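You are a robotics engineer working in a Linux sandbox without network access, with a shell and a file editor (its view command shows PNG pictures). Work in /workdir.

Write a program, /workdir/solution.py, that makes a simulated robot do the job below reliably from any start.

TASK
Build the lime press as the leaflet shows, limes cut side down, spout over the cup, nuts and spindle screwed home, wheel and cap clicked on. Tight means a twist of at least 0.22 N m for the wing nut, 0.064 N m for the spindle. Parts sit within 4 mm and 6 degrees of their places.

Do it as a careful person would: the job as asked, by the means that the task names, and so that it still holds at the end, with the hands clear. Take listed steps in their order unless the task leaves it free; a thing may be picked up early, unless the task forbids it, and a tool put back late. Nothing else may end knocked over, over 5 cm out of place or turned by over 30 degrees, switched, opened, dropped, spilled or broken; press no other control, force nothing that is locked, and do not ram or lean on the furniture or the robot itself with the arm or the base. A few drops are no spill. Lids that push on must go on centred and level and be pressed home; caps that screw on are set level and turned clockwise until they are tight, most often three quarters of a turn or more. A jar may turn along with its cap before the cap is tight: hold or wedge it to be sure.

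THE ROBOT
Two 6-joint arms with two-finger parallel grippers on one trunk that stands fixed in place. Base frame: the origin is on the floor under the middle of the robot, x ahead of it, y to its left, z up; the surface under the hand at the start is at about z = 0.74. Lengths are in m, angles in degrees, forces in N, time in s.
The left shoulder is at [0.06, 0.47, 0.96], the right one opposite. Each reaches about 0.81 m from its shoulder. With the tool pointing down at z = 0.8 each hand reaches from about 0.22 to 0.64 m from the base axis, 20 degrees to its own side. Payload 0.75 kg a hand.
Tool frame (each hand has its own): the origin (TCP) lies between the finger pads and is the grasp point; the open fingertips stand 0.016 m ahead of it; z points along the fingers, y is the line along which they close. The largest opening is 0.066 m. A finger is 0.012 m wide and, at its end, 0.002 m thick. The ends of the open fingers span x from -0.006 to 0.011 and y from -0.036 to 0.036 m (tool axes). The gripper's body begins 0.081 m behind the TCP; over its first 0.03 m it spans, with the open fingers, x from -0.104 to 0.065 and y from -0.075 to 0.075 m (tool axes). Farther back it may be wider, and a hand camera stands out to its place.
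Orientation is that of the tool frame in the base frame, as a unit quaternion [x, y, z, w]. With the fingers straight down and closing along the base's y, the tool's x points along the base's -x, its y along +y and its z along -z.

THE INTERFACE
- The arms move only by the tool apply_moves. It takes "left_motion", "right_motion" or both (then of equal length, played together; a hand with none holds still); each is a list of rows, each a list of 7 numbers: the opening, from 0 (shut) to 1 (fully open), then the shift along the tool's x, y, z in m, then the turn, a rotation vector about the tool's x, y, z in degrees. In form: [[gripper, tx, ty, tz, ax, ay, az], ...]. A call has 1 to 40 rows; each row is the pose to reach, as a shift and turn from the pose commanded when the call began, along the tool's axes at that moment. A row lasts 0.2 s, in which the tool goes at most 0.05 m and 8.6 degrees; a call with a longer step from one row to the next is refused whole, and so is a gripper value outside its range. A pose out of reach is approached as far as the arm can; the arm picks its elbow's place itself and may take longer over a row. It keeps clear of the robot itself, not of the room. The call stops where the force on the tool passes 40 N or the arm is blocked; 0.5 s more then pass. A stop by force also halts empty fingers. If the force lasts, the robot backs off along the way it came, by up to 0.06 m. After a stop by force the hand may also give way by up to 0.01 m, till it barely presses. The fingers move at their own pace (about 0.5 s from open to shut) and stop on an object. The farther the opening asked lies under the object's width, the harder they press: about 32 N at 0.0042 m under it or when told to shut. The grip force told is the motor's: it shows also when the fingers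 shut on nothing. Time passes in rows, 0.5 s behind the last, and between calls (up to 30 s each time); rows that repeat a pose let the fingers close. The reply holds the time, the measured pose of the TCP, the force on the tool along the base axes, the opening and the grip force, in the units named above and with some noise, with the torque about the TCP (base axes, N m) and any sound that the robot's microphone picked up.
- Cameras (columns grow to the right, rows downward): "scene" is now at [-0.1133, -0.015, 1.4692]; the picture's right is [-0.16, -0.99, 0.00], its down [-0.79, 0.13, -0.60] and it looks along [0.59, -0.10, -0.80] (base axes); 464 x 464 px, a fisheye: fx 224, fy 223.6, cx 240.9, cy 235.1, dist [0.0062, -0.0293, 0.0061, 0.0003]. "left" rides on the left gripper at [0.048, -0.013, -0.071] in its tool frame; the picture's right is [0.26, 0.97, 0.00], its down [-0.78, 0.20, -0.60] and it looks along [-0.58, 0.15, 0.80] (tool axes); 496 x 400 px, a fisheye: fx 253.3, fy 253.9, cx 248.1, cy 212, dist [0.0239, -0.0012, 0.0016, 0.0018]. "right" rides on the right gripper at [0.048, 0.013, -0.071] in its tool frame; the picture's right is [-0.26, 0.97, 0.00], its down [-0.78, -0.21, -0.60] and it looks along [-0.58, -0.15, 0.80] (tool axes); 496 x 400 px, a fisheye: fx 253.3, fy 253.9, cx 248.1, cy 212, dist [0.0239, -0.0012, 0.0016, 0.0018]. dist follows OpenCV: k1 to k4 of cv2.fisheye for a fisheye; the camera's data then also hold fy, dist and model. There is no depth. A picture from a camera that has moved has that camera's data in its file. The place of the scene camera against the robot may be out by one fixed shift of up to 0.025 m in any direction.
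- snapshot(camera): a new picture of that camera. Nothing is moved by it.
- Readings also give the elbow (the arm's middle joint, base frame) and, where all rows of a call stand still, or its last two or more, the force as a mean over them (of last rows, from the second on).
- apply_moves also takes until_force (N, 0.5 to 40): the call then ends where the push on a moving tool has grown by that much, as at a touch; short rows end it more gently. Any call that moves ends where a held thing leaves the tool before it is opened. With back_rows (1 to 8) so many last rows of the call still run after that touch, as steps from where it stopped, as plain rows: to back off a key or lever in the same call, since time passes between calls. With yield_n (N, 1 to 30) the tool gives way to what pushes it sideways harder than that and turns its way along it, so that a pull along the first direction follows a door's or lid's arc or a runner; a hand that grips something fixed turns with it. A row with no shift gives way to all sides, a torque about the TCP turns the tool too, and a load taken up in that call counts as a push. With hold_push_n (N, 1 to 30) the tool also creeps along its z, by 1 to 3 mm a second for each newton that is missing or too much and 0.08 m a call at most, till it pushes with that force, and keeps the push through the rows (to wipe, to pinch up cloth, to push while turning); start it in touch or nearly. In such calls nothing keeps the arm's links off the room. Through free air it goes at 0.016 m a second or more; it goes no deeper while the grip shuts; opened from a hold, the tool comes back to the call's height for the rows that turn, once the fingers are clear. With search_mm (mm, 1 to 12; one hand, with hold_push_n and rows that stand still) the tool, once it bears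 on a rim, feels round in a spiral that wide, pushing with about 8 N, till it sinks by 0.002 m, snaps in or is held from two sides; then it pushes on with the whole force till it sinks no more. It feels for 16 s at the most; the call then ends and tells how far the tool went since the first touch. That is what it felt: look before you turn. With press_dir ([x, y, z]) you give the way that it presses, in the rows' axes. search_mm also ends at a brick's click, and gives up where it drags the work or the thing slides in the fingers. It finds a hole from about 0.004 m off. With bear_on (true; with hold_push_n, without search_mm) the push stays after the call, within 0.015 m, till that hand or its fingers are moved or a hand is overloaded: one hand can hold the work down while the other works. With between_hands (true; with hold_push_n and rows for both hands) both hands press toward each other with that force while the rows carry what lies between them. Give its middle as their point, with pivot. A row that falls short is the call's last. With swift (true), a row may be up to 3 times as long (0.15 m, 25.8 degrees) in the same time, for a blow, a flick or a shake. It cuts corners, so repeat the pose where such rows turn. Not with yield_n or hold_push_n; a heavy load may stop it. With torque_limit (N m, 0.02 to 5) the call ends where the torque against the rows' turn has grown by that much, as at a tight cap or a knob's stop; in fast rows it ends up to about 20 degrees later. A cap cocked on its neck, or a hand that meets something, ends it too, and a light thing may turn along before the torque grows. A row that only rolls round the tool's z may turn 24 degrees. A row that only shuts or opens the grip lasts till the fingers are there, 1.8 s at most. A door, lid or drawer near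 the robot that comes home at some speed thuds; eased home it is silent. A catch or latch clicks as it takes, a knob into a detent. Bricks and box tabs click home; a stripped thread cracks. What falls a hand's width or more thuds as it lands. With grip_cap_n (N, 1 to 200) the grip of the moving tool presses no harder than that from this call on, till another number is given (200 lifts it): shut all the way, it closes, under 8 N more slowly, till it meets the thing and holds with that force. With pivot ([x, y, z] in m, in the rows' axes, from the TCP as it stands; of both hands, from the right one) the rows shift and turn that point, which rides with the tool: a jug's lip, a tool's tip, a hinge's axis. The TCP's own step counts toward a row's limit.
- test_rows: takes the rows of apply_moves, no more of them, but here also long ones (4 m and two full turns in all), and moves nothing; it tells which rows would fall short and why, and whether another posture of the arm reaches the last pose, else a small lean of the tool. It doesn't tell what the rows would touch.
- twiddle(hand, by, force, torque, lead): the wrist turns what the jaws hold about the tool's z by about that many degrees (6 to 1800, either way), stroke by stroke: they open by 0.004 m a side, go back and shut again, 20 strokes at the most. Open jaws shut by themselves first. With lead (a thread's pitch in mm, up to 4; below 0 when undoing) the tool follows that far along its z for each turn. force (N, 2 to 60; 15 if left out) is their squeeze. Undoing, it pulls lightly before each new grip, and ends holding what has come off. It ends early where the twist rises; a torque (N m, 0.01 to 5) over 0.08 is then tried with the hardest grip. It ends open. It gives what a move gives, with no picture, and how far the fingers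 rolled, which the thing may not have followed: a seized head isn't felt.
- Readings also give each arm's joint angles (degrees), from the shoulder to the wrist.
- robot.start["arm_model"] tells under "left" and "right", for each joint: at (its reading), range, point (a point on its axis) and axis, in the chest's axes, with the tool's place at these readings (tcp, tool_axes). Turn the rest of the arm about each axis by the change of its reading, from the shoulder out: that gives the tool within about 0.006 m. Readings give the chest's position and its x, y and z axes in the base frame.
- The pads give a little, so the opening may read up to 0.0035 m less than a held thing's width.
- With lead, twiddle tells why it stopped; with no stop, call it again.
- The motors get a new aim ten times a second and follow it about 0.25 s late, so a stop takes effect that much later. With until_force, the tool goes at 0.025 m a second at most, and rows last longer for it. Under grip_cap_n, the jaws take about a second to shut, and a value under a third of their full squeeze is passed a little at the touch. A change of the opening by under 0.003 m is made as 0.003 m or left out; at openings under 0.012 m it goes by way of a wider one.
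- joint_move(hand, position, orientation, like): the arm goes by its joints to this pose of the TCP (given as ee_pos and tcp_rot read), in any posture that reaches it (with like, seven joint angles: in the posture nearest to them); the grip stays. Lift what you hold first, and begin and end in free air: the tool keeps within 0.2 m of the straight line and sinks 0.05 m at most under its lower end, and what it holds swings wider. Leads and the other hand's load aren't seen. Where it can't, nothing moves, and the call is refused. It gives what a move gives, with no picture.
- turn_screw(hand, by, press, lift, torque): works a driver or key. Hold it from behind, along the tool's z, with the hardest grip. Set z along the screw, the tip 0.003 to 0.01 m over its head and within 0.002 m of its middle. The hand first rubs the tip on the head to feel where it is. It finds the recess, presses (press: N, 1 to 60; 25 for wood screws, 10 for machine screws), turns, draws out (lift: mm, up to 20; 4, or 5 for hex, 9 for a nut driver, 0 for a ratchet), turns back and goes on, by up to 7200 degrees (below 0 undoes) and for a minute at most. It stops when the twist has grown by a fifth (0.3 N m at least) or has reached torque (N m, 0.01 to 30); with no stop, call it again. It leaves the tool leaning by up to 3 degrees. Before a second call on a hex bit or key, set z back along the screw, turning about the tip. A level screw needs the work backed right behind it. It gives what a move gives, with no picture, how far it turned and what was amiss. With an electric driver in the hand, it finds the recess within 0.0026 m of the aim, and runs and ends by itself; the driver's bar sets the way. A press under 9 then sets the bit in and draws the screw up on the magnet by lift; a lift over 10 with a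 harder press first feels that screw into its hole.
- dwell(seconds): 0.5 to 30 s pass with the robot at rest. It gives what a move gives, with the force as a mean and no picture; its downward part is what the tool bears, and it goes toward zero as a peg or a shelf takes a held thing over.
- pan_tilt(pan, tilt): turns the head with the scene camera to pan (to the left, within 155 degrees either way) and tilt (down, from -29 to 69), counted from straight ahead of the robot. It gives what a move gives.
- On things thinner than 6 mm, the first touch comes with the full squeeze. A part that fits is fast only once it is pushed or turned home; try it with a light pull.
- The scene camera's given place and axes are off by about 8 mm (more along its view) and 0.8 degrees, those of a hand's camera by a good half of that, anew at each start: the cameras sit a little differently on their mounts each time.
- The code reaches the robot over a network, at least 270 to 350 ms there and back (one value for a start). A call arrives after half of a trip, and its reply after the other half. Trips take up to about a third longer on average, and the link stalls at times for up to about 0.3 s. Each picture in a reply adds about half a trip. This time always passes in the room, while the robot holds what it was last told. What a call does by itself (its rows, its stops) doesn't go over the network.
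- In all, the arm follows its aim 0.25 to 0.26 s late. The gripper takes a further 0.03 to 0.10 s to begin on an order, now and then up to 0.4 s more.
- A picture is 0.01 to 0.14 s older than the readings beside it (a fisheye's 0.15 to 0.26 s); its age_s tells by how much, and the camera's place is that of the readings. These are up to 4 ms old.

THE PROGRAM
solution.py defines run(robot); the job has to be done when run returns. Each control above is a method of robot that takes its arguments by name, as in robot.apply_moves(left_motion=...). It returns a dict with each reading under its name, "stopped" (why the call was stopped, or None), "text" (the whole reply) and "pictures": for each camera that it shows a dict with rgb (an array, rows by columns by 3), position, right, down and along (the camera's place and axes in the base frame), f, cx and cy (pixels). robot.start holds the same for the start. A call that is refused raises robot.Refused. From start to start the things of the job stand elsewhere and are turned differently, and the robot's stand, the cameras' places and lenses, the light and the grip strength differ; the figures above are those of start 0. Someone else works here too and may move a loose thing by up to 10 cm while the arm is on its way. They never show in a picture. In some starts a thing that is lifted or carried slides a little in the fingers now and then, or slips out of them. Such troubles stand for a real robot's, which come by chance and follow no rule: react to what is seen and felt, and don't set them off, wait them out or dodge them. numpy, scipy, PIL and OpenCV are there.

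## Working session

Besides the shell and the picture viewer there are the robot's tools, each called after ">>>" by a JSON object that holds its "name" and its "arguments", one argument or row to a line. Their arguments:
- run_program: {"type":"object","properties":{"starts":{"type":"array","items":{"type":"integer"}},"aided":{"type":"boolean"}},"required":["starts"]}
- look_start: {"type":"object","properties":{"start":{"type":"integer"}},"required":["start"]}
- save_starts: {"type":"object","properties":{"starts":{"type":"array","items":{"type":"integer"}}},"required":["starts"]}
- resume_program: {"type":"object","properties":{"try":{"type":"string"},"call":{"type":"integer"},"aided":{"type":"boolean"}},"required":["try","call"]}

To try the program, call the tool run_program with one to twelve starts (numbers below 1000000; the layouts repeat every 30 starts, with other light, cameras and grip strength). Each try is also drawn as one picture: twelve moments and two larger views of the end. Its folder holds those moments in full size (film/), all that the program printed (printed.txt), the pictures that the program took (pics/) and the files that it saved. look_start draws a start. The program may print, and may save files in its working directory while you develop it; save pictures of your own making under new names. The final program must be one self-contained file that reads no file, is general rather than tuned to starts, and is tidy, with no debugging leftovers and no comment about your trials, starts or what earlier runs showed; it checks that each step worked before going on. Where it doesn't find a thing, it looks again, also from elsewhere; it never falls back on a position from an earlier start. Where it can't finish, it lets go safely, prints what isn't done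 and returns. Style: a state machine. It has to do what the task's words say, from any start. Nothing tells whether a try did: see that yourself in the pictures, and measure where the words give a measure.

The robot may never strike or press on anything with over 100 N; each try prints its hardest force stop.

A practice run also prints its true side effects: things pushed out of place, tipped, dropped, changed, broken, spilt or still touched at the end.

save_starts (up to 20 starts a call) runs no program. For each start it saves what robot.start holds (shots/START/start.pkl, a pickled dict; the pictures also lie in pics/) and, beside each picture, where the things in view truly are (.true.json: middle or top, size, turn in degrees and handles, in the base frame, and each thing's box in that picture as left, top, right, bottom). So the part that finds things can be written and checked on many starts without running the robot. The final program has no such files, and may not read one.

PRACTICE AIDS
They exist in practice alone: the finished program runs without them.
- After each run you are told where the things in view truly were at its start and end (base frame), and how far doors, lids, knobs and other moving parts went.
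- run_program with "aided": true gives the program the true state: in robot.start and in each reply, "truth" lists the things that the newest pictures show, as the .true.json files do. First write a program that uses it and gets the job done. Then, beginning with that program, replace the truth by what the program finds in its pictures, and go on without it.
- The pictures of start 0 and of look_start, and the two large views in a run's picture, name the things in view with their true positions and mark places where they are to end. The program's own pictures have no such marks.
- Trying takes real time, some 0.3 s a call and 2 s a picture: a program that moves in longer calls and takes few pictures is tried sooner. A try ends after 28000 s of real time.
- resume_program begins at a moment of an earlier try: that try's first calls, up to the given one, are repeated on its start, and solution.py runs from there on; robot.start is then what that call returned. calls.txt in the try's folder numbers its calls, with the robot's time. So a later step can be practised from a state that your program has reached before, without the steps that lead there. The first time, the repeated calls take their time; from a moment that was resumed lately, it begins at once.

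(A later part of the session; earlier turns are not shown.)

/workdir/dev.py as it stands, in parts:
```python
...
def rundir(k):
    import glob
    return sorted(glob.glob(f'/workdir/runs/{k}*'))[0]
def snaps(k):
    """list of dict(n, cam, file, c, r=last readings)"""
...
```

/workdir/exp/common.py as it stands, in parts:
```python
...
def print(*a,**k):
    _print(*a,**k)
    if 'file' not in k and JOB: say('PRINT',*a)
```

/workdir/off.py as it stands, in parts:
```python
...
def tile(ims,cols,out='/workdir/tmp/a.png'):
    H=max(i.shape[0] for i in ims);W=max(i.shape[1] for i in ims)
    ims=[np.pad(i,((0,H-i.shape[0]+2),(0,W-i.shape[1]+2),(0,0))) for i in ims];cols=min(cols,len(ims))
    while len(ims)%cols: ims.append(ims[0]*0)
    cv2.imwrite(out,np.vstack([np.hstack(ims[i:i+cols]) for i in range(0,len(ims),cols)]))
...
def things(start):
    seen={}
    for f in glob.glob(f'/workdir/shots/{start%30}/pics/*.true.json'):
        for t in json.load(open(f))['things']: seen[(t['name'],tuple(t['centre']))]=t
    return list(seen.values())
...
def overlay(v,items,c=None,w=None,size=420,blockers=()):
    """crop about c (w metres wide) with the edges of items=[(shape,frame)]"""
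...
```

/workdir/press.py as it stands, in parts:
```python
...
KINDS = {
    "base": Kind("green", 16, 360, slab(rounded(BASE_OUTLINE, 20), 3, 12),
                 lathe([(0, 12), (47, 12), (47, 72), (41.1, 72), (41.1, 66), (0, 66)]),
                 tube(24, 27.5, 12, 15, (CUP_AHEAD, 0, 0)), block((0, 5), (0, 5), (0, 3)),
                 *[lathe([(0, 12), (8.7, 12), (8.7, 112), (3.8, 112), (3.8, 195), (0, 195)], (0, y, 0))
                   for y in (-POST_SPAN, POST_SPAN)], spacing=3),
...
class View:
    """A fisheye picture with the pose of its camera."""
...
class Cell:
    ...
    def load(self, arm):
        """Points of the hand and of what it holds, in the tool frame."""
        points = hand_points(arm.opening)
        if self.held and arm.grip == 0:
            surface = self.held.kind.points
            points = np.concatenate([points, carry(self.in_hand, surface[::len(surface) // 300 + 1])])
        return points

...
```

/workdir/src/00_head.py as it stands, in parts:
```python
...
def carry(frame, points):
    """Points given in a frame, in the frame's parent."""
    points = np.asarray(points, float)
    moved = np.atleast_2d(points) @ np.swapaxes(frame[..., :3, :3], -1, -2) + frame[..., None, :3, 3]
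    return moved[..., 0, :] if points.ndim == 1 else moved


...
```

```bash
cd /workdir && ls runs/015_start0 | head -50; cat runs/015_start0/printed.txt | tail -20; sed -n 1,175p runs/015_start0/trace.txt | cut -c1-190
```

```text
calls.txt
ck_123.pkl
ck_127.pkl
ck_138.pkl
ck_210.pkl
ck_214.pkl
ck_225.pkl
ck_337.pkl
ck_341.pkl
ck_351.pkl
ck_38.pkl
ck_404.pkl
ck_49.pkl
ck_56.pkl
ck_76.pkl
ck_88.pkl
film
film.png
fits.pkl
log.pkl
pics
printed.txt
solution.py
trace.txt
insert: the cup isn't where it should be
clock 673.7 calls 404 cpu 93
0 0s STATE survey
3 6s    l 3  [300. 400. 960.] err [1.6 0.4 0.5] [0.1 0.1 0.2] F [-0.1 -1.6  3.6] op66.0  
5 9s    l 9  [450. 430. 870.] err [2.2 3.5 3.2] [-0.2  0.5 -0. ] F [-6.9 -0.7  1.2] op66.0  
7 13s    l 9  [540. 400. 960.] err [-1.9  2.9 -1.1] [-0.2 -0.  -0.3] F [-8.3  1.8 -2.7] op66.0  
9 19s    l 20  [420. 360. 900.] err [-3.2  2.4 -1.7] [-0.2  0.  -0.1] F [ 8.5 -2.2 -1.4] op66.0  
11 21s    l 4  [422.1 356.6 981.7] err [-0.   0.7  1.6] [-0.4 -0.   0.4] F [ 0.1 -0.3 -4.9] op66.0  
12 26s    l 17  [ 470.  240. 1000.] err [ 0.3 -0.9  0.4] [ 0.2  0.  -0.2] F [-6.5  4.8 -1.6] op66.0  
14 29s    l 7  [360. 270. 990.] err [ 1.8  2.  -0.8] [ 0.2 -0.4  0.3] F [ 6.9 -6.5  0.4] op66.0  
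16 32s    l 6  [ 300.  120. 1000.] err [-0.2 -2.2  1.5] [-0.3  0.   0.1] F [-3.8  7.4 -2.6] op66.0  
18 35s    l 8  [ 360.   40. 1020.] err [ 3.1 -0.4 -2. ] [ 0.2  0.  -0.3] F [-5.   7.5 -1.5] op66.0  
20 40s    l 13  [ 300.  400. 1030.] err [-0.9  0.6 -3.5] [-0.  -0.4  0.2] F [ 5.1 -2.   2.3] op66.0  
21 42s    r 3  [ 300. -400.  960.] err [ 1.4 -1.5 -1.3] [-0.1  0.2  0.1] F [0.7 1.2 3.8] op66.0  
23 45s    r 9  [ 450. -430.  870.] err [ 1.7 -0.2  2.7] [ 0.5  0.1 -0. ] F [-5.7  0.3  1.1] op66.0  
25 49s    r 8  [ 540. -400.  960.] err [-0.7 -0.6  0.3] [ 0.3  0.6 -0.3] F [-9.6 -2.3 -2.2] op66.0  
27 55s    r 20  [ 420. -360.  900.] err [ 1.1 -1.1 -0.4] [ 0.1  0.  -0.1] F [ 8.4  2.2 -1.2] op66.0  
29 57s    r 4  [ 421.2 -361.   980.4] err [0.2 3.1 1.8] [-0.2  0.  -0.3] F [ 0.8  0.4 -3.9] op66.0  
30 62s    r 17  [ 470. -240. 1000.] err [2.4 1.9 1.3] [-0.2  0.2 -0.2] F [-6.9 -4.3 -2.1] op66.0  
32 65s    r 7  [ 360. -270.  990.] err [-0.4 -0.2 -1.6] [ 0.1 -0.3  0. ] F [ 7.2  5.6 -0.2] op66.0  
34 68s    r 6  [ 300. -120. 1000.] err [ 2.   0.2 -1. ] [-0.4  0.3  0.2] F [-2.8 -4.1  0. ] op66.0  
36 71s    r 8  [ 360.  -40. 1020.] err [-2.   0.3  1. ] [-0.1 -0.1  0.1] F [-4.7 -6.1 -0.9] op66.0  
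38 76s    r 13  [ 300. -400. 1030.] err [-1.7 -2.1 -2. ] [ 0.2 -0.5  0.1] F [6.1 2.1 1.2] op66.0  
38 76s STATE locate
38 76s [] missing []
38 76s STATE choose
38 76s STATE pick left pan stage w2 lean0
39 111s    l 20  [491.9 321.2 809.1] err [ 2.1 -3.3  1.6] [0.3 0.1 0.1] F [ 0.3 -1.1  3.6] op66.0  
40 111s    fit  pan [40] 0.36 [-0.  -0.2  0.4] [-0.5 -0.6 -0.8] 0.1s
41 114s    l 3  [519.3 333.2 794.1] err [-1.7 -1.   1.5] [ 0.1  0.2 -0.1] F [-9.3  1.5  0.9] op15.6  
42 114s    fit  pan [40, 42] 0.34 [ 0.1 -0.1  0. ] [-0.1 -0.1  0.2] 0.1s
43 116s    l 1  [518.5 334.2 781.1] err [-1.7  1.7 -3.2] [0.1 0.1 0.3] F [ 2.2 -1.4  1.7] op15.6  
44 117s    l 1  [518.5 334.2 781.1] err [-0.   0.3  0.2] [0.  0.1 0. ] F [ 6.9 -2.5 -1.9] op15.6  
45 119s    l 2  [518.5 334.2 770.6] err [1.5 0.7 1.1] [-0.1  0.1 -0.3] F [ 1.8 -0.6  3.2] op15.6  
46 120s    l 1 TOUCH [518.5 334.2 767.6] err [ 0.5  0.9 -0.3] [-0.1 -0.3 -0.1] F [-5.9  1.6  2.4] op15.6  
47 122s    l open 0.0 -> 2.4 sq32 moved [-0.5  0.5  0. ] 
48 124s    l 4  [518.5 334.2 797.6] err [ 2.7 -1.5  8.1] [ 0.8  0.5 -0. ] F [ 0.1  0.8 -7.4] op2.4  
49 124s    fit HELD pan [49] 0.30 [-0.3  1.3 -0.2] [0.5 1.9 0. ] 0.1s
49 124s STATE put_down left pan stage w2 lean0
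50 130s    l 21  [587.6 503.3 794.9] err [ 1.7  2.8 -0.5] [-0.2  0.1  0.4] F [ 2.1 -0.4  0.7] op2.4  
51 130s    fit HELD pan [51] 0.37 [0.1 0.2 0.2] [-1.3 -0.1 -1.1] 0.1s
52 132s    l 3  [589.2 504.  774.5] err [2.9 0.6 3.6] [-0.5  0.6  0.1] F [-9.5 -1.1  1.3] op2.4  
53 134s    l 2 TOUCH [589.2 504.  767. ] err [ 1.  -0.3 -1.3] [-0.1  0.2  0.1] F [-7.5 -0.4  1.2] op2.4  
54 135s    l open 9.4 -> 8.8 sq0 moved [-2.8 -1.  -0. ] 
55 138s    l 5  [591.2 503.4 808.3] err [-2.   0.3  0.7] [ 0.  0. -0.] F [ 2.5 -0.5 -4.2] op8.8  
56 138s    fit  pan [56] 0.40 [-2.1 -1.   1.3] [-0.1  1.1 -0.1] 0.1s
56 138s STATE choose
56 138s STATE drag
57 145s    l 26  [436.4 183.1 965.5] err [-0.7 -0.9 -0.7] [ 0.4 -0.3 -0.7] F [ 0.9 -0.7  3.6] op32.6  
58 145s    fit  base [58] 0.55 [-0.6 -0.4 -0.3] [-0.2  0.2 -0.3] 0.1s
59 151s    r 20  [444.7  -7.7 967. ] err [2.2 0.3 0.7] [ 0.4 -0.1  0.4] F [0.6 1.6 2.8] op33.0  
60 151s    fit  base [60] 0.50 [-0.2  0.1 -0.5] [ 0.4 -0.1  0. ] 0.1s
61 154s    l 4  [436.4 182.6 916.2] err [-2.6 -0.2 -0.4] [ 0.  -0.1 -0. ] F [ 0.6 -0.9  3.5] op32.6  
62 155s    l 1  [436.4 182.6 916.2] err [-4.4  0.4 -4. ] [ 0.1 -0.4 -0.2] F [ 6.8 -5.8 -3.2] op32.6  
63 157s    l 1  [436.4 182.6 916.2] err [0.9 0.5 1. ] [0.  0.1 0.1] F [ 0.9 -1.   3.2] op32.6  
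64 158s    l open 0.0 -> 7.8 sq33 moved [ 0.1 -0.4  0.1] 
65 160s    r 4  [443.6  -7.8 917.6] err [ 2.5 -0.2  0.5] [-0.2  0.3  0. ] F [-1.1 -0.5  1. ] op33.0  
66 162s    r 1  [443.6  -7.8 917.6] err [0.7 1.8 1.4] [-0.1  0.2  0. ] F [ 2.8  2.1 -1.9] op33.0  
67 163s    r 1  [443.6  -7.8 917.6] err [0.1 1.7 1.1] [-0.1  0.1 -0. ] F [ 3.1  3.8 -3.3] op33.0  
68 164s    r 1  [443.6  -7.8 917.6] err [0.4 0.2 0.2] [-0.   0.  -0.1] F [ 0.2  1.1 -4.2] op33.0  
69 166s    r open 0.0 -> 7.5 sq32 moved [-0.  -0.2 -0.2] 
71 176s    l open 30.0 -> 29.6 sq0 moved [-1.2  1.3  1.8] 
72 177s    r open 30.0 -> 29.9 sq0 moved [ 3.4 11.3 -2.7] 
73 179s    l 4  [515.1 274.1 964.1] err [ 4.3 -0.   1.4] [-0.4  0.2  0. ] F [ 0.8 -1.3 -4.9] op29.6  
74 181s    r 4  [398.6 120.5 968. ] err [2.1 1.  2.5] [0.  0.3 0.2] F [-1.2 -1.4  1.3] op29.6  
75 181s    fit  base [75] 0.57 [-1.   0.4  2.1] [-3.1  0.  -4.5] 0.1s
76 189s    r 26  [ 300. -400. 1030.] err [-0.3  0.1 -0.3] [-0.1 -0.6 -0.2] F [5.8 1.  2.7] op29.6  
76 189s STATE choose
76 189s STATE pick left cup seat w50 lean0
77 197s    l 28  [226.4 -43.1 823.1] err [ 2.7  0.9 -1.4] [-0.1 -0.1 -0.2] F [ 1.4 -2.1  2.5] op65.6  
78 197s    fit  cup [78] 0.50 [-0.3 -0.8  0.3] [ 2.3 -0.2 -0. ] 0.1s
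79 199s    l 3  [226.1 -74.7 808.1] err [-0.8 -0.7  2.2] [-0.3  0.2 -0.6] F [-4.5 15.1  1. ] op65.6  
80 199s    fit  cup [78, 80] 0.51 [-0.1  0.2  0.1] [-0.8  0.  -0. ] 0.1s
81 201s    l 1  [226.1 -73.1 795.4] err [ 1.  -1.3  2.8] [-0.4  0.4 -0.5] F [  5.  -17.6  -3.3] op65.6  
82 203s    l 1  [226.1 -73.1 795.4] err [-0.7 -1.1  1.3] [ 0.1 -0.3  0.6] F [  4.8 -17.9  -3.6] op65.6  
83 204s    l 1  [226.1 -73.1 795.4] err [-0.3 -0.8 -0.5] [ 0.3 -0.3  0.4] F [  5.2 -17.4  -3. ] op65.6  
84 206s    l 2  [226.1 -73.1 786.2] err [ 1.1 -0.   0.9] [-0.2  0.4  0.2] F [-3.4 13.7  1.6] op65.6  
85 207s    l 1 TOUCH [226.1 -73.1 783.2] err [-0.3 -2.8 -2. ] [ 0.6 -0.   0. ] F [ 0.3 -2.4  1.4] op65.6  
86 210s    l open 0.0 -> 49.6 sq32 moved [-0.2  0.6  1.9] 
87 212s    l 4  [226.1 -73.1 813.2] err [0.8 3.7 3.1] [-0.5  0.1 -0.3] F [-0.5 -2.4 -4.2] op49.6  
88 212s    fit HELD cup [88] 0.43 [-0.   0.1 -1.6] [-0.8 -0.3  0. ] 0.1s
88 212s STATE insert left cup seat w50 lean0
89 218s    l 21  [354.7 227.4 823.4] err [-0.2  0.9 -3. ] [ 0.1 -0.9 -0.2] F [ 1.1 -1.4  2.6] op49.6  
90 218s    fit HELD cup [90] 0.52 [ 0.1 -0.3 -0.3] [ 0.8 -0.4  0. ] 0.1s
90 218s    fit  base [90] 0.50 [-0.5  0.3 -1.8] [-0.1  0.   0. ] 0.0s
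91 221s    l 4  [371.9 252.5 804.9] err [ 0.2 -0.3  0.6] [ 0.   0.  -0.2] F [-3.8  2.3  1. ] op49.6  
92 221s    fit HELD cup [92] 0.54 [ 0.1  0.  -0.1] [ 0. -0.  0.] 0.1s
92 221s    fit  base [90, 92] 0.47 [-0.  -0.1  0.1] [-0.1 -0.  -0.1] 0.1s
93 223s    l 1  [371.8 252.2 803.7] err [ 0.1 -0.  -0.6] [ 0.1  0.  -0.1] F [-4.2  2.5  1.3] op49.6  
94 224s    l 1  [371.8 252.2 801.2] err [-0.9  0.  -0.4] [ 0.  -0.2  0. ] F [-2.2  2.6  1.9] op49.6  
95 226s    l 1  [371.9 252.2 798.7] err [-0.1  0.4  0.4] [-0.   0.1 -0.1] F [-0.6  0.8  2.1] op49.6  
96 228s    l 3 TOUCH [371.9 252.2 791.7] err [-0.8  0.5 -3.9] [-0.1 -0.   0. ] F [-1.9  2.9 12.5] op49.6  
97 230s    l 2  [371.8 252.2 804.7] err [ 1.3  0.1 -0. ] [-0.2  0.2 -0.2] F [ 2.  -0.4 -6.2] op49.3  
98 230s    fit HELD cup [98] 0.52 [ 0.3 -0.1 -1.4] [ 0.4 -0.4  0. ] 0.1s
98 230s    fit  base [90, 98] 0.47 [ 0.1 -0.1 -0.1] [-0.  0.  0.] 0.1s
99 232s    l 1  [372.1 252.  802.4] err [1.7 0.1 1.3] [0.  0.2 0. ] F [-5.3  4.1  0.8] op49.3  
100 233s    l 1  [372.1 252.  802.4] err [ 0.4  0.  -0.1] [ 0.1  0.2 -0. ] F [-0.7  1.6 -5.2] op49.3  
101 234s    l 1  [372.1 252.  799.9] err [-2.  -0.  -0.4] [ 0.1 -0.6 -0. ] F [ 1.8 -0.5  2.5] op49.3  
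102 236s    l 1  [372.1 252.  797.4] err [-0.6 -0.   0. ] [ 0.1 -0.1 -0. ] F [ 0.8 -0.1  2.7] op49.3  
103 238s    l 3 TOUCH [372.1 252.  790.4] err [-0.9  0.6 -3.6] [ 0.1 -0.2 -0.2] F [-4.   3.3 10.1] op49.3  
104 240s    l 2  [372.1 252.  803.4] err [-1.   0.3 -3.3] [-0.  -0.6  0.2] F [ 2.4 -0.9 -5.2] op49.0  
105 240s    fit HELD cup [105] 0.51 [ 0.3 -0.  -1.2] [ 0.3 -0.5  0. ] 0.1s
105 240s    fit  base [90, 105] 0.47 [-0.1  0.   0.1] [-0.   0.  -0.1] 0.1s
106 242s    l 1  [371.7 252.1 801.1] err [ 1.   0.1 -1. ] [ 0.1 -0.3  0.1] F [-4.3  2.6  0.9] op49.0  
107 243s    l 1  [371.7 252.1 801.1] err [ 0.9 -0.1  0.5] [-0.   0.1 -0.1] F [-5.6  2.6  1.6] op49.0  
108 244s    l 1  [371.7 252.1 801.1] err [ 0.  -0.1  0.5] [-0.   0.1 -0.1] F [-5.6  4.3  0.3] op49.0  
109 246s    l 1  [371.7 252.1 798.6] err [ 1.3 -0.1  0.6] [-0.1  0.4 -0.1] F [ 3.  -1.2  2.3] op49.0  
110 247s    l 1  [371.7 252.1 796.1] err [ 1.5 -0.5  0.4] [0.1 0.3 0.5] F [0.2 0.1 2.4] op49.0  
111 249s    l 3 TOUCH [371.7 252.1 789.1] err [-1.8  0.1 -4. ] [ 0.1 -0.7 -0.1] F [-1.   0.4 12.6] op48.6  
112 251s    l 2  [372.4 251.6 802. ] err [0.1 0.4 1.4] [-0.1  0.5 -0.1] F [-0.1  0.2 -5.9] op48.6  
113 251s    fit HELD cup [113] 0.51 [ 0.5 -0.1 -0.9] [0.1 0.1 0. ] 0.1s
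113 251s    fit  base [90, 113] 0.47 [0. 0. 0.] [-0. -0.  0.] 0.1s
114 253s    l 1  [373.6 251.  800.1] err [-0.6  0.  -0.4] [ 0.1 -0.4 -0.2] F [ 7.1 -3.5 -3.3] op48.6  
115 254s    l 1  [373.6 251.  800.1] err [ 0.5 -0.5  1.3] [-0.   0.1 -0.1] F [-5.7  4.2  0.8] op48.6  
116 256s    l 1  [373.6 251.  800.1] err [0.2 0.1 0.7] [-0.1  0.2  0.1] F [-0.4 -0.3 -5.8] op48.6  
117 257s    l 1  [373.6 251.  800.1] err [-1.  -0.  -1.4] [ 0.  -0.3  0. ] F [ 6.7 -3.9 -3.9] op48.6  
118 259s    l 1  [373.6 251.  800.1] err [ 0.3  0.  -0. ] [ 0.   0.2 -0.4] F [-1.5  1.7  1.5] op48.6  
119 260s    l 1  [373.6 251.  797.6] err [ 1.3  0.  -0.1] [-0.1  0.5 -0.2] F [-1.3  1.7  1.3] op48.6  
120 262s    l 1  [373.6 251.  795.1] err [-0.5  0.2 -1.5] [-0.1  0.   0.1] F [0.1 0.4 4. ] op48.6  
121 264s    l 3 TOUCH [373.7 251.  788.1] err [-0.6  0.9 -3.4] [-0.  -0.2  0.2] F [-1.   1.8 12.6] op48.3  
122 265s    l open 57.5 -> 57.5 sq0 moved [-0.7 -0.2  3. ] 
123 267s    l 3  [375.1 250.8 816.5] err [-2.5 -0.1 -0.7] [ 0.  -0.2  0.2] F [ 0.7 -0.7 -5.5] op57.5  
123 267s STATE check left cup seat w50 lean0
124 268s    l open 66.0 -> 66.0 sq0 moved [-0.4 -0.  -0.3] 
126 272s    l 8  [394.  274.2 822.5] err [-2.1 -1.  -0.2] [ 0.  -0.5  0.2] F [ 1.8 -0.3  2.7] op66.0  
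127 272s    fit  base [125, 127] 0.50 [ 0.  -0.2  0.2] [0.  0.1 0.1] 0.1s
127 272s    fit  cup [125, 127] 0.53 [-0.7  0.5 -3.2] [ 0.6 -0.8  0. ] 0.1s
127 272s CHECK cup [1.  0.2 3.2] [-0.6 -0.8 -0. ] False
127 272s STATE choose
127 272s STATE pick left cup seat w50 lean0
128 276s    l 4  [388.  278.  836.3] err [ 0.9 -1.4  0.6] [ 0.1  0.  -0.1] F [ 8.2 -4.5 -2.9] op66.0  
129 276s    fit  cup [129] 0.59 [ 0.2  0.2 -0.5] [0.3 0.1 0. ] 0.1s
130 278s    l 3  [371.6 253.  821.3] err [ 0.2 -0.2 -0.1] [ 0.1 -0.   0.5] F [-0.5  0.1  2.5] op66.0  
131 278s    fit  cup [129, 131] 0.55 [-0.1 -0.2  0.2] [-0.5 -0.1  0. ] 0.1s
132 280s    l 1  [371.6 252.7 809.3] err [-1.1  0.4  0.6] [ 0.2 -0.   0.1] F [ 1.7 -0.7  3.4] op66.0  
133 282s    l 1  [371.6 252.7 809.3] err [-0.1  0.4  0.5] [-0.3 -0.  -0.1] F [ 7.3 -4.9 -4.6] op66.0  
134 283s    l 2  [371.6 252.7 800.1] err [ 0.   2.2 -2. ] [-0.1 -0.3  0.2] F [ 1.7 -1.3  3.3] op66.0  
135 285s    l 1 TOUCH [371.6 252.7 797.1] err [1.9 0.6 1.9] [-0.1  0.4 -0. ] F [-4.5  2.6  1.3] op66.0  
136 287s    l open 0.0 -> 48.6 sq32 moved [-0.2 -0.5  0.1] 
137 289s    l 4  [371.6 252.7 827.1] err [ 2.3 -1.5  1.5] [ 0.1  0.  -0.2] F [-0.3  0.8 -6.6] op48.6  
138 289s    fit HELD cup [138] 0.50 [-0.2 -0.1  0.2] [-0.2 -0.  -0. ] 0.1s
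138 289s STATE insert left cup seat w50 lean0
139 292s    l 4  [385.6 278.9 823. ] err [ 1.5 -0.3  3.2] [-0.   0.6  0.1] F [-1.   1.2  1.8] op48.6  
140 292s    fit HELD cup [140] 0.46 [ 0.   0.1 -0. ] [-0.5  0.1 -0. ] 0.1s
140 292s    fit  base [140] 0.46 [ 0.2 -0.2 -0.1] [-0.  -0.   0.2] 0.0s
141 294s    l 4  [369.3 253.9 803. ] err [-0.8  0.1 -2.6] [-0.1 -0.   0.4] F [ 1.5 -1.   3.6] op48.6  
142 294s    fit HELD cup [142] 0.53 [ 0.  -0.1  0. ] [ 0.4 -0.1  0. ] 0.1s
142 294s    fit  base [140, 142] 0.45 [-0.1  0.1 -0.2] [0. 0. 0.] 0.1s
143 296s    l 1  [369.6 253.9 802.2] err [-0.   0.   0.3] [ 0.2 -0.2 -0.2] F [ 1.9 -1.3  3. ] op48.6  
144 298s    l 1  [369.6 253.9 799.7] err [-1.1  0.1  0.5] [-0.1 -0.   0.1] F [-5.2  3.8  2.5] op48.6  
145 299s    l 1  [369.6 253.9 797.2] err [-1.8  0.2 -1.6] [ 0.  -0.3 -0.2] F [ 0.8 -1.6  1.8] op48.6  
146 301s    l 3 TOUCH [369.6 253.9 790.2] err [-0.9  0.6 -3.7] [ 0.1 -0.4 -0.3] F [-2.1  1.1 13.3] op48.6  
147 303s    l 2  [369.6 253.9 803.2] err [1.3 1.  0.5] [ 0.2  0.1 -0.2] F [-0.1 -0.4 -6.2] op48.6  
148 303s    fit HELD cup [148] 0.54 [ 0.  -0.1 -0.9] [ 0.3 -0.5  0. ] 0.1s
148 303s    fit  base [140, 148] 0.46 [ 0.1 -0.1  0.3] [-0.  -0.  -0.1] 0.1s
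149 305s    l 1  [369.5 253.6 801. ] err [ 0.5  1.8 -1.2] [ 0.3 -0.  -0.2] F [-6.5  5.3  1.1] op48.6  
150 306s    l 1  [369.5 253.6 801. ] err [-0.9  0.1 -0.7] [-0.2 -0.1  0.2] F [-5.8  3.6  1.8] op48.6  
151 308s    l 1  [369.5 253.6 801. ] err [ 1.5 -0.5  1.5] [ 0.   0.1 -0. ] F [ 1.6 -0.6  3.5] op48.6  
152 309s    l 1  [369.5 253.6 801. ] err [-0.3  0.4 -0.6] [-0.   0.1  0.1] F [-2.2  0.4 -5.8] op48.6  
153 311s    l 1  [369.5 253.6 801. ] err [-1.2 -0.8 -0.6] [-0.1 -0.2 -0. ] F [ 2.9 -2.3 -4.9] op48.6  
154 312s    l 1  [369.5 253.6 798.5] err [-0.3 -0.5  1.8] [-0.1  0.2  0.1] F [ 1.8 -2.   2. ] op48.6  
155 314s    l 1  [369.6 253.6 796. ] err [-0.4  0.6 -0. ] [ 0.1  0.  -0.3] F [ 6.1 -3.7 -2.8] op48.6  
156 316s    l 3 TOUCH [369.6 253.6 789. ] err [-0.9  0.5 -4.4] [ 0.  -0.4 -0.1] F [-1.9  0.7 14. ] op48.6  
157 317s    l 2  [369.5 253.6 802. ] err [-1.3  0.8  1.4] [-0.2  0.3  0.2] F [ 0.3  0.2 -6. ] op48.6  
158 317s    fit HELD cup [158] 0.52 [ 0.  -0.1 -0.5] [ 0.2 -0.4  0. ] 0.1s
158 317s    fit  base [140, 158] 0.45 [-0.   0.1  0. ] [-0.  0. -0.] 0.1s
159 319s    l 1  [369.  254.1 800.5] err [-1.3 -0.7 -1.7] [ 0.  -0.3 -0. ] F [ 6.9 -3.3 -4.1] op48.6  
160 321s    l 1  [369.  254.1 800.5] err [ 0.4 -0.8  1. ] [ 0.   0.1 -0. ] F [-0.1 -0.6  2.9] op48.6  
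161 322s    l 1  [369.  254.1 800.5] err [-0.2 -0.8  0.4] [ 0.1 -0.   0.2] F [ 0.1 -1.1 -6.3] op48.6  
162 324s    l 1  [369.  254.1 800.5] err [-0.2 -0.3 -0.8] [ 0.  -0.1 -0.2] F [ 7.6 -4.7 -5.4] op48.6  
163 325s    l 1  [369.  254.1 800.5] err [-0.2  0.3 -1. ] [ 0.  -0.1 -0.1] F [-3.6  1.   2.3] op48.6  
164 326s    l 1  [369.  254.1 798. ] err [1.3 0.5 0.5] [-0.1  0.3 -0.1] F [ 0.8 -0.5  2.4] op48.6  
165 328s    l 1  [369.  254.1 795.5] err [-0.6 -0.2  0.6] [-0.  -0.2 -0.1] F [ 2.3 -1.2  2.2] op48.6  
166 330s    l 3 TOUCH [369.  254.1 788.5] err [-0.6  0.  -4.6] [-0.  -0.3 -0.1] F [ 1.6  0.7 11.8] op48.3  
167 332s    l 2  [369.7 253.6 801.5] err [ 1.3 -0.4  1.2] [ 0.1  0.1 -0. ] F [-0.5 -0.2 -5.9] op48.3  
168 332s    fit HELD cup [168] 0.52 [-0.1 -0.  -0.3] [ 0.2 -0.5  0. ] 0.1s
168 332s    fit  base [140, 168] 0.46 [ 0.  -0.  -0.2] [ 0. -0.  0.] 0.1s
```

```bash
cd /workdir && cat dev.py mont.py off.py; ls start0/pics pics
```

```text
"""exploration helpers"""
import numpy as np, pickle, time
from scipy.spatial.transform import Rotation as Rot
np.set_printoptions(precision=4,suppress=True,linewidth=170)
SH={'left':np.array([0.06,0.47,0.96]),'right':np.array([0.06,-0.47,0.96])}
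LO=np.radians([-175,-104,2,-175,-105,-175]);HI=np.radians([175,70,178,175,126,175])
def rz(a): c,s=np.cos(a),np.sin(a);return np.array([[c,-s,0],[s,c,0],[0,0,1.]])
def ry(a): c,s=np.cos(a),np.sin(a);return np.array([[c,0,s],[0,1.,0],[-s,0,c]])
def rx(a): c,s=np.cos(a),np.sin(a);return np.array([[1.,0,0],[0,c,-s],[0,s,c]])
def sgn(h): return np.array([-1,1,1,-1,1,-1.]) if h=='left' else np.ones(6)
def chain(h,q):
    R=rz(q[0]);p=SH[h].copy();P=[p];A=[np.array([0,0,1.])]
    P.append(p);A.append(R[:,1]);R=R@ry(q[1])
    p=p+R@[0.05955,0,0.3];P.append(p);A.append(R[:,1]);R=R@ry(q[2])
    p=p+R@[0,0,0.3];P.append(p);A.append(R[:,2]);R=R@rz(q[3])
    P.append(p);A.append(R[:,1]);R=R@ry(q[4])
    P.append(p);A.append(R[:,2]);R=R@rz(q[5])
    return np.array(P),np.array(A),p+R@[0,0,0.1997],R
def fk(h,q): return chain(h,q)[2:]
def ik(h,p,R,near=None):
    w=p-R[:,2]*0.1997-SH[h];q0=np.arctan2(w[1],w[0]);r=np.hypot(w[0],w[1]);L=np.hypot(0.05955,0.3);b=np.arctan2(0.05955,0.3)
    c=(r*r+w[2]**2-L*L-0.09)/(2*L*0.3)
    if abs(c)>1: return None
    e=np.arccos(c);q1=np.arctan2(r,w[2])-np.arctan2(0.3*np.sin(e),L+0.3*np.cos(e))-b;q2=e+b
    M=(rz(q0)@ry(q1+q2)).T@R
    out=[]
    for s in (1,-1):
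        q4=s*np.arccos(np.clip(M[2,2],-1,1));q3=np.arctan2(s*M[1,2],s*M[0,2]);q5=np.arctan2(s*M[2,1],-s*M[2,0])
        q=np.array([q0,q1,q2,q3,q4,q5])
        if (q>=LO).all() and (q<=HI).all(): out.append(q)
    if not out: return None
    ref=np.zeros(6) if near is None else near
    return min(out,key=lambda q:np.abs(q-ref)[3:].sum()+(0 if near is not None else 3*abs(q[3])))
def qread(h,r): return np.radians(np.delete(r[h+'_joint angles'],2))*sgn(h)
def pread(h,r): return np.array(r[h+'_ee_pos']),Rot.from_quat(r[h+'_tcp_rot']).as_matrix()
DOWN=np.diag([-1.,1,-1])
def Rd(yaw=0,pitch=0,roll=0): return rz(np.radians(yaw))@ry(-np.radians(pitch))@rx(np.radians(roll))@DOWN
def rv(R): return Rot.from_matrix(R).as_rotvec(degrees=True)
class Log:
    def __init__(s,robot): s.r=robot;s.start=robot.start;s.Refused=robot.Refused;s.f=open('log.pkl','wb');s.n=0;s.put('start',{},robot.start)
    def put(s,name,kw,r):
        r=dict(r);r['pictures']={c:{k:v for k,v in p.items() if k!='rgb'} for c,p in r.get('pictures',{}).items()}
        pickle.dump((s.n,name,kw,r),s.f);s.f.flush()
    def __getattr__(s,name):
        def f(**kw):
            s.n+=1
            r=getattr(s.r,name)(**kw);s.put(name,kw,r);return r
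        return f
def readlog(d):
    out=[];f=open(d+'/log.pkl','rb')
    while True:
        try: out.append(pickle.load(f))
        except EOFError: return out
class Arm:
    def __init__(s,robot,h):
        s.robot=robot;s.h=h;s.r=robot.start;s.p,s.R=pread(h,s.r);s.g=1.0
    def jm(s,p,R,like=None):
        kw={}
        q=ik(s.h,np.array(p),R)
        if q is not None: kw['like']=[float(x) for x in np.insert(np.degrees(q*sgn(s.h)),2,0)]
        s.r=s.robot.joint_move(hand=s.h,position=[float(x) for x in p],orientation=[float(x) for x in Rot.from_matrix(R).as_quat()],**kw)
        s.p,s.R=np.array(p,float),R;return s.r
    def rows(s,poses,**kw):
        rows=[[float(x) for x in (s.g,*(s.R.T@(p-s.p)),*rv(s.R.T@R))] for p,R in poses]
        s.r=s.robot.apply_moves(**{s.h+'_motion':rows},**kw);s.p,s.R=poses[-1]
        if s.r['stopped']: print('STOP',s.r['stopped'])
        return s.r
    def go(s,p=None,R=None,g=None,step=0.035,hold=1,**kw):
        p=s.p if p is None else np.array(p,float);R=s.R if R is None else R
        if g is not None: s.g=g
        w=Rot.from_matrix(s.R.T@R).as_rotvec();n=int(max(1,np.ceil(np.linalg.norm(p-s.p)/step),np.ceil(np.degrees(np.linalg.norm(w))/8)))
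        return s.rows([(s.p+(p-s.p)*t,s.R@Rot.from_rotvec(w*t).as_matrix()) for t in [(i+1)/n for i in range(n)]+[1]*hold],**kw)
    def snap(s): return s.robot.snapshot(camera=s.h)['pictures'][s.h]
    def err(s):
        p,R=pread(s.h,s.r);return (p-s.p)*1000,rv(R@s.R.T)
CAMP={'left':np.array([0.048,-0.013,-0.071]),'right':np.array([0.048,0.013,-0.071])}
def look(h,tgt,dist,R,ray=None):
    ray=np.array([-0.35,0.1*(1 if h=='left' else -1),0.93]) if ray is None else np.array(ray);ray=ray/np.linalg.norm(ray)
    return np.array(tgt)-R@(ray*dist+CAMP[h])
def hit(c,uv,z):
    uv=np.atleast_2d(uv).astype(float);x=(uv[:,0]-c['cx'])/c['f'];y=(uv[:,1]-c['cy'])/c['fy'];d=np.hypot(x,y)+1e-12;th=d.copy();k=c['dist']
    for _ in range(6): t2=th*th;th=d/(1+t2*(k[0]+t2*(k[1]+t2*(k[2]+t2*k[3]))))
    v=np.stack([np.sin(th)*x/d,np.sin(th)*y/d,np.cos(th)],-1)@np.array([c['right'],c['down'],c['along']])
    if z is None: return v
    return np.array(c['position'])+v*((z-c['position'][2])/v[:,2:3])
def rundir(k):
    import glob
    return sorted(glob.glob(f'/workdir/runs/{k}*'))[0]
def snaps(k):
    """list of dict(n, cam, file, c, r=last readings)"""
    import glob
    d=rundir(k);fs=sorted([f for f in glob.glob(d+'/pics/*.png') if not f.split('/')[-1].startswith('000_')],key=lambda f:int(f.split('/')[-1].split('_')[0]))
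    out=[];last=None;i=0
    for n,name,kw,r in readlog(d):
        if 'clock' in r: last=r
        if name=='snapshot':
            cam=kw['camera'];assert cam in fs[i]
            out.append(dict(n=n,cam=cam,file=fs[i],c=r['pictures'][cam],r=last));i+=1
    return out
CLASSES={}
def klass(n): return CLASSES[n]
import sys,glob,cv2,numpy as np
from dev import snaps
def mont(items,out,cols=3,s=1.25,box=None):
    ims=[]
    for lab,f in items:
        im=cv2.imread(f) if isinstance(f,str) else f
        if isinstance(f,str) and 'scene' not in f and '/pics/' in f: im=im[::-1,::-1]
        if box: im=im[box[1]:box[3],box[0]:box[2]]
        im=cv2.resize(im,None,fx=s,fy=s,interpolation=cv2.INTER_CUBIC)
        cv2.putText(im,str(lab),(5,20),0,0.6,(0,0,255),2);ims.append(im)
    H=max(i.shape[0] for i in ims);W=max(i.shape[1] for i in ims)
    ims=[np.pad(i,((0,H-i.shape[0]),(0,W-i.shape[1]),(0,0))) for i in ims]
    cols=min(cols,len(ims))
    while len(ims)%cols: ims.append(ims[0]*0)
    cv2.imwrite(out,np.vstack([np.hstack(ims[i:i+cols]) for i in range(0,len(ims),cols)]))
if __name__=='__main__':
    # run ids cols scale [box]
    a=sys.argv;S=snaps(a[1]);it=[]
    for n in a[2].split(','):
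        lo,hi=(int(n.split('-')[0]),int(n.split('-')[-1]))
        it+=[(s['n'],s['file']) for s in S if lo<=s['n']<=hi]
    mont(it,'tmp/a.png',int(a[3]),float(a[4]),box=tuple(map(int,a[5].split(','))) if len(a)>5 else None)
"""offline replay helpers"""
import sys,pickle,glob,json,cv2,numpy as np
sys.path.insert(0,'/workdir')
import press as P
from dev import readlog,rundir,snaps
np.set_printoptions(precision=3,suppress=True,linewidth=170)
class Fake:
    def __init__(s,run):
        s.dir=rundir(run);s.log=readlog(s.dir);s.start=s.log[0][3]
        for c,p in s.start['pictures'].items(): p['rgb']=cv2.imread(f'{s.dir}/pics/000_{c}.png')[...,::-1]
def load(run,arms=None,lo=0,hi=1e9):
    f=Fake(run)
    arms=arms or [P.Arm(f,'left'),P.Arm(f,'right')];views=[]
    for s in snaps(run):
        if not lo<=s['n']<=hi: continue
        pic=dict(s['c']);pic['rgb']=cv2.imread(s['file'])[...,::-1]
        if s['cam']=='scene': v=P.View(pic)
        else:
            a=arms[s['cam']=='right'];a.take_reading(s['r']);v=P.View(pic,a)
        v.n=s['n'];views.append(v)
    return arms,views
def truth(start):
    out=[]
    for t in json.load(open(f'/workdir/shots/{start%30}/pics/000_scene.true.json')) if 0 else []: pass
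    return out
import os
def calibrated(run,extra=None,hi=40):
    """arms and views of a survey run, calibration cached"""
    arms,views=load(run,hi=hi);f=f'/workdir/tmp/cal_{os.path.basename(rundir(run))}.pkl'
    if not os.path.exists(f):
        P.calibrate(arms,views);pickle.dump(([(a.offset,a.sag,a.mount) for a in arms],[v.frame for v in views]),open(f,'wb'))
    c,fr=pickle.load(open(f,'rb'))
    for a,(o,s,m) in zip(arms,c): a.offset,a.sag,a.mount=o,s,m
    for v,k in zip(views,fr): v.locate();v.frame=k
    return arms,views
def rect(v,o,ex,ey,w,h,s):
    """picture laid on the plane through o (centre), ex to the right, ey up; w,h in mm; s px/mm"""
    gx=(np.arange(int(w*s))+.5)/s-w/2;gy=h/2-(np.arange(int(h*s))+.5)/s
    pts=np.array(o)+(gx[None,:,None]*np.array(ex)+gy[:,None,None]*np.array(ey))*1e-3
    return cv2.remap(np.ascontiguousarray(v.rgb[...,::-1]),v.pixels(pts).astype(np.float32),None,cv2.INTER_CUBIC)
def tile(ims,cols,out='/workdir/tmp/a.png'):
    H=max(i.shape[0] for i in ims);W=max(i.shape[1] for i in ims)
    ims=[np.pad(i,((0,H-i.shape[0]+2),(0,W-i.shape[1]+2),(0,0))) for i in ims];cols=min(cols,len(ims))
    while len(ims)%cols: ims.append(ims[0]*0)
    cv2.imwrite(out,np.vstack([np.hstack(ims[i:i+cols]) for i in range(0,len(ims),cols)]))
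def label(im,t): cv2.putText(im,str(t),(4,16),0,0.5,(0,0,255),1,cv2.LINE_AA);return im
def things(start):
    seen={}
    for f in glob.glob(f'/workdir/shots/{start%30}/pics/*.true.json'):
        for t in json.load(open(f))['things']: seen[(t['name'],tuple(t['centre']))]=t
    return list(seen.values())
def tri(pairs):
    A=np.zeros((3,3));b=np.zeros(3)
    for v,uv in pairs:
        r=v.frame[:3,:3]@v.local_rays(np.array(uv,float));M=np.eye(3)-np.outer(r,r);A+=M;b+=M@v.eye
    return np.linalg.solve(A,b)
def overlay(v,items,c=None,w=None,size=420,blockers=()):
    """crop about c (w metres wide) with the edges of items=[(shape,frame)]"""
    im=np.ascontiguousarray(v.rgb[...,::-1])
    if c is None: u0=np.array([248,200.]);half=248
    else: u0=v.pixels(np.array(c));half=max(12,w/2*253/P.length(np.array(c)-v.eye))
    k=size/2/half;M=np.array([[-k,0,size/2+k*u0[0]],[0,-k,size/2+k*u0[1]]])
    out=cv2.warpAffine(im,M,(size,size),flags=cv2.INTER_CUBIC)
    for i,(sh,f) in enumerate(items):
        _,px,_=P.seen_edges(sh,f,v,list(blockers)+[P.Thing(next(n for n,k in P.KINDS.items() if k is it[0]),it[1]) for j,it in enumerate(items) if j!=i],400)
        for p in px@M[:,:2].T+M[:,2]: cv2.circle(out,tuple(np.round(p*16).astype(int).tolist()),14,(255,0,255),-1,cv2.LINE_AA,4)
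    return label(out,getattr(v,'n',''))
def survey_run(k):
    return os.path.basename([d for d in sorted(glob.glob(f'/workdir/runs/0*_start{k}')) if os.path.basename(d)[:3] in ('007','011','012','013')][0])
pics:

start0/pics:
000_left.json
000_left.png
000_right.json
000_right.png
000_scene.json
000_scene.png
```

```bash
cd /workdir && cat > fitview.py <<'E'
"""python3 fitview.py RUN n1,n2,.. [name] [width_m] : pictures with fitted overlay (fit whose last view is n)"""
import sys,pickle,cv2,numpy as np,off,press as P
from dev import rundir,snaps
def fits(run):
    f=open(rundir(run)+'/fits.pkl','rb');out=[]
    while True:
        try: out.append(pickle.load(f))
        except EOFError: return out
class A: pass
def view(run,rec,S=None):
    n,frame,tool,op,side,mount=rec;S=S or {s['n']:s for s in snaps(run)};s=S[n]
    pic=dict(s['c']);pic['rgb']=cv2.imread(s['file'])[...,::-1];v=P.View(pic);v.frame=frame;v.tool=tool;v.opening=op;a=A();a.mount=mount;a.side=side;v.arm=a;v.n=n;return v
if __name__=='__main__':
    run=sys.argv[1];F=fits(run);ims=[];name=sys.argv[3] if len(sys.argv)>3 else None;w=float(sys.argv[4]) if len(sys.argv)>4 else None
    plain=len(sys.argv)>5
    for n in map(int,sys.argv[2].split(',')):
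        fs=[f for f in F if n in [v[0] for v in f['views']]];fs=[f for f in fs if f['views'][-1][0]==n] or fs
        last={}
        for f in fs: last[f['name'],f['held']]=f
        v=view(run,next(r for r in fs[0]['views'] if r[0]==n));items=[(P.KINDS[f['name']],f['frame']) for f in last.values()]
        c=[P.carry(f['frame'],P.KINDS[f['name']].middle) for f in last.values() if f['name']==name]
        ims.append(off.overlay(v,items,c[0] if c else None,w,size=500))
        if plain: ims.append(off.overlay(v,[],c[0] if c else None,w,size=500))
    off.tile(ims,3 if not plain else 4)
E
python3 fitview.py 015 90,92,125,127 cup 0.16 p
```

```text
(no output)
```

View /workdir/tmp/a.png

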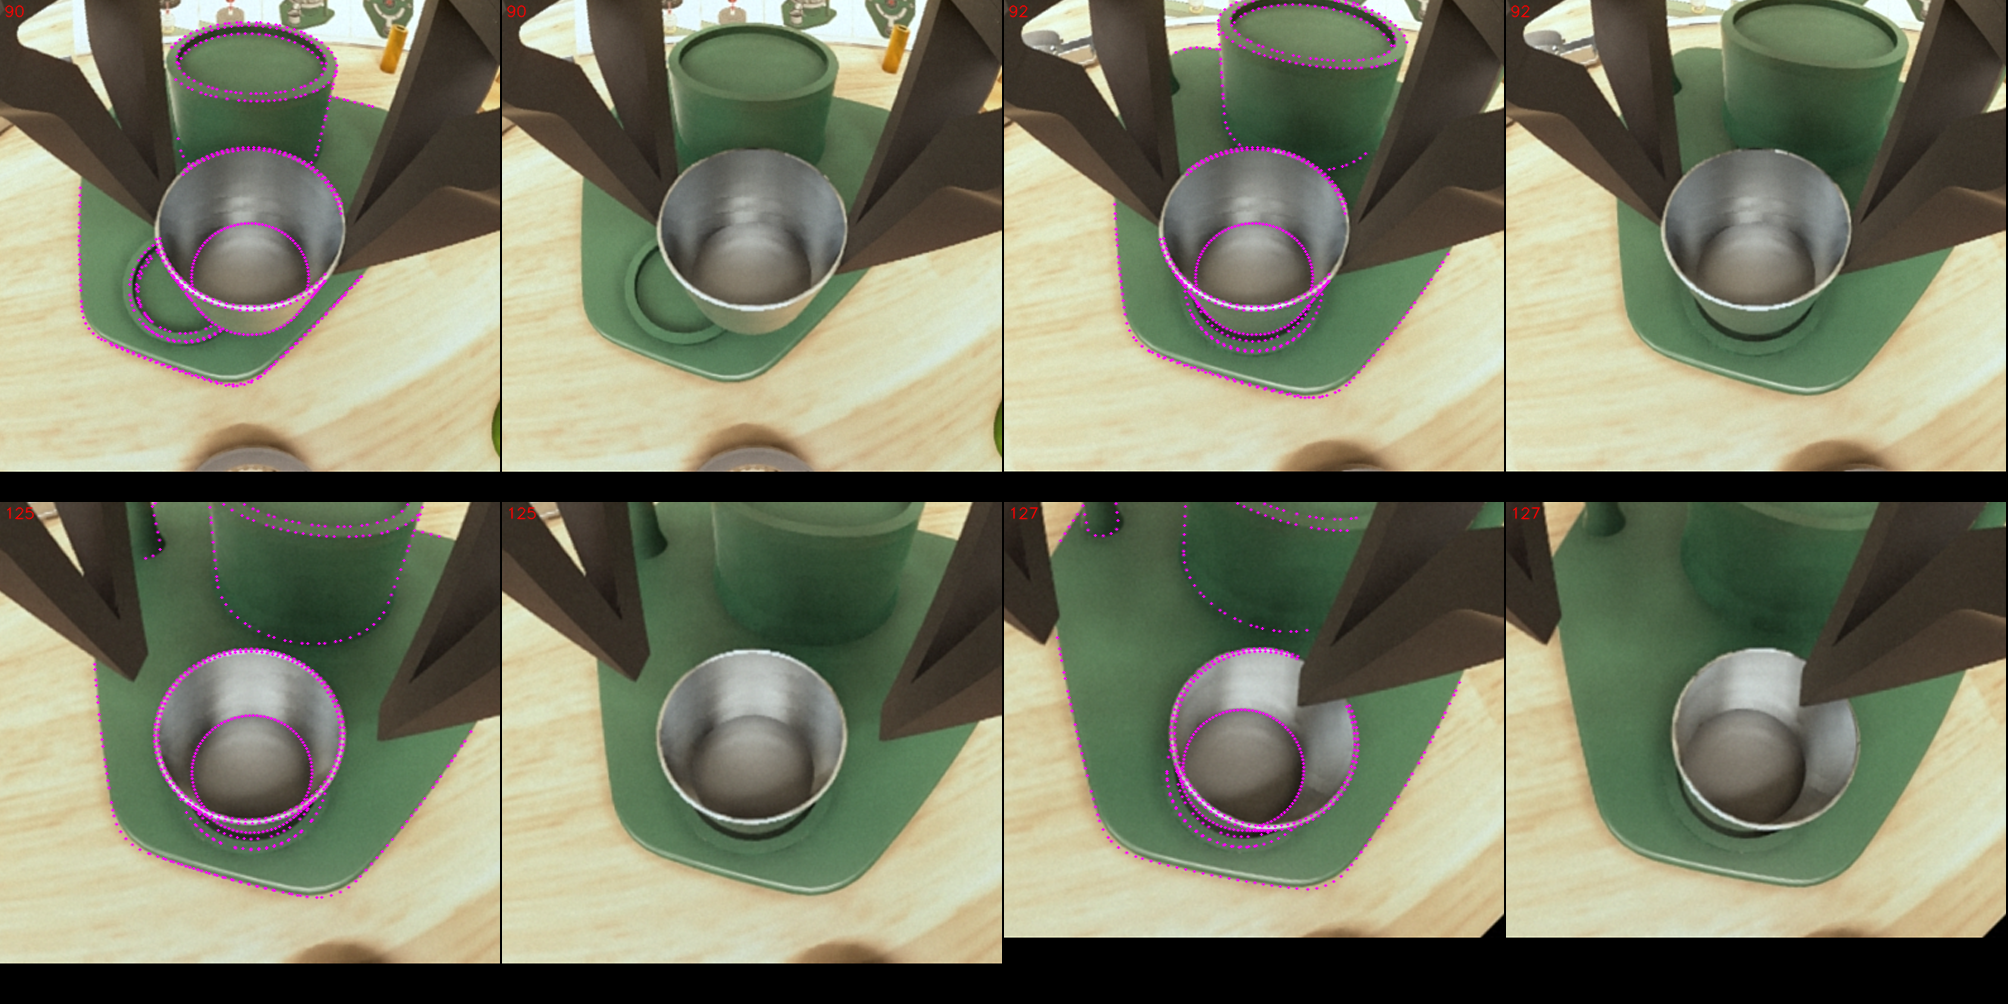

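```bash
cd /workdir && cat param.py; python3 - <<'E'
import off
for t in off.things(0): print(t['name'],t['centre'],t.get('size'),{k:v for k,v in t.items() if k not in('name','centre','size','box')})
E
```

```text
from prof import *
from press import lathe,tube,slab,block,rounded,Shape,FLAT,turn,Z,MM,DEG
from scipy.spatial import cKDTree
def pfit(build,p0,sets,spacing=1.0,psig=1.5,rounds=5,own=0.4):
    """sets: list of [frame, views, spread]"""
    names=list(p0);p=np.array([p0[k] for k in names],float);q0=p.copy();n=len(p)
    mk=lambda p:Shape(*build(**dict(zip(names,p))),spacing=spacing*MM)
    for it in range(rounds):
        sh=mk(p);D=[]
        for k in range(n):
            for e in (1e-3,-1e-3):
                s2=mk(p+np.eye(n)[k]*e)
                if len(s2.edge_points)==len(sh.edge_points): D.append((s2.edge_points-sh.edge_points)/e);break
            else: D.append(sh.edge_points*0)
        D=np.array(D);tree=cKDTree(sh.edge_points);rows=[];S=[];N=n+sum(6+2*len(s[1]) for s in sets);col=n;cols=[];prs=[]
        for f,W,spr in sets:
            c0=col;cols.append(c0);col+=6
            for v in W:
                pr=P.Probe(sh,f,[v],(),500)
                if not pr.scans: col+=2;continue
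                pts=P.seen_edges(sh,f,v,(),500)[0];idx=tree.query(P.carry(P.inverse(f),pts))[1]
                J=np.zeros((len(pts),N));J[:,:n]=np.einsum('knj,nj->nk',D[:,idx]@f[:3,:3].T,pr.slope[:,:3])*psig
                J[:,c0:c0+6]=pr.slope@spr;J[:,col:col+2]=pr.slope[:,:3]@v.frame[:3,:2]*own*MM;col+=2
                rows.append(J);S.append(pr.strength(np.arange(-4,4.01,.2)))
            prs.append(pr)
        J=np.vstack(rows);S=np.vstack(S);o=np.arange(-4,4.01,.2)
        pk=np.where((S>=np.roll(S,1,1))&(S>np.roll(S,-1,1)),S,0);pk[:,[0,-1]]=0;x=np.zeros(N);made=np.r_[(p-q0)/psig,np.zeros(N-n)]
        for w in ((1.5,1.2,1,1) if it<2 else (1.5,1,.8,.7,.7)):
            vt=pk*np.exp(-.5*((o-(J@x)[:,None])/w)**2);Wt=J.T*vt.max(1)**2;H=Wt@J+np.eye(N);x=np.linalg.solve(H,Wt@o[vt.argmax(1)]-made)
        p+=x[:n]*psig
        for s,c0,pr in zip(sets,cols,prs): s[0]=pr.moved(s[2]@x[c0:c0+6])
    sd=np.sqrt(np.diag(np.linalg.inv(H)))[:n]*psig
    print(f'{vt.max(1).mean():.2f}',' '.join(f'{k}={a:.1f}({b:.1f})' for k,a,b in zip(names,p,sd)),[np.round((s[0][2,3]-.74)*1e3,1) for s in sets])
    return mk(p)
screw press base [0.397, 0.083, 0.837] [0.226, 0.216, 0.195] {'yaw': -88.0, 'tilt': 0, 'foot_top_z': [0.74, 0.935]}
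juice cup [0.22, -0.076, 0.76] [0.052, 0.051, 0.04] {'yaw': 32.0, 'tilt': 0, 'foot_top_z': [0.74, 0.78]}
pip strainer [0.262, 0.252, 0.751] [0.056, 0.053, 0.023] {'yaw': -103.0, 'tilt': 0, 'foot_top_z': [0.74, 0.763]}
juice pan [0.433, 0.302, 0.754] [0.152, 0.179, 0.028] {'yaw': -85.0, 'tilt': 0, 'foot_top_z': [0.74, 0.768]}
slotted press ring [0.464, 0.468, 0.765] [0.119, 0.117, 0.05] {'yaw': 86.0, 'tilt': 0, 'foot_top_z': [0.74, 0.79]}
brass sieve [0.311, 0.543, 0.752] [0.107, 0.107, 0.024] {'yaw': -69.0, 'tilt': 0, 'foot_top_z': [0.74, 0.764]}
lime half [0.226, 0.108, 0.753] [0.046, 0.046, 0.026] {'yaw': 24.0, 'tilt': 0, 'foot_top_z': [0.74, 0.766]}
lime half [0.223, -0.21, 0.761] [0.046, 0.046, 0.026] {'yaw': 65.0, 'tilt': 0, 'foot_top_z': [0.748, 0.774]}
lime half [0.446, -0.39, 0.753] [0.046, 0.046, 0.026] {'yaw': 23.0, 'tilt': 0, 'foot_top_z': [0.74, 0.766]}
press plate [0.237, 0.391, 0.759] [0.108, 0.108, 0.039] {'yaw': -97.0, 'tilt': 0, 'foot_top_z': [0.74, 0.779]}
crossbar [0.365, -0.211, 0.75] [0.22, 0.03, 0.02] {'yaw': -90.0, 'tilt': 0, 'foot_top_z': [0.74, 0.76]}
brass sleeve [0.54, 0.011, 0.765] [0.018, 0.018, 0.05] {'yaw': 100.0, 'tilt': 0, 'foot_top_z': [0.74, 0.79]}
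washer [0.447, -0.22, 0.757] [0.021, 0.021, 0.003] {'yaw': -90.0, 'tilt': 0, 'foot_top_z': [0.756, 0.759]}
brass sleeve [0.316, -0.175, 0.765] [0.018, 0.018, 0.05] {'yaw': 30.0, 'tilt': 0, 'foot_top_z': [0.74, 0.79]}
washer [0.447, -0.26, 0.757] [0.021, 0.021, 0.003] {'yaw': -90.0, 'tilt': 0, 'foot_top_z': [0.756, 0.759]}
wing nut [0.369, -0.455, 0.748] [0.04, 0.017, 0.023] {'yaw': -150.0, 'tilt': 90, 'foot_top_z': [0.74, 0.757]}
```

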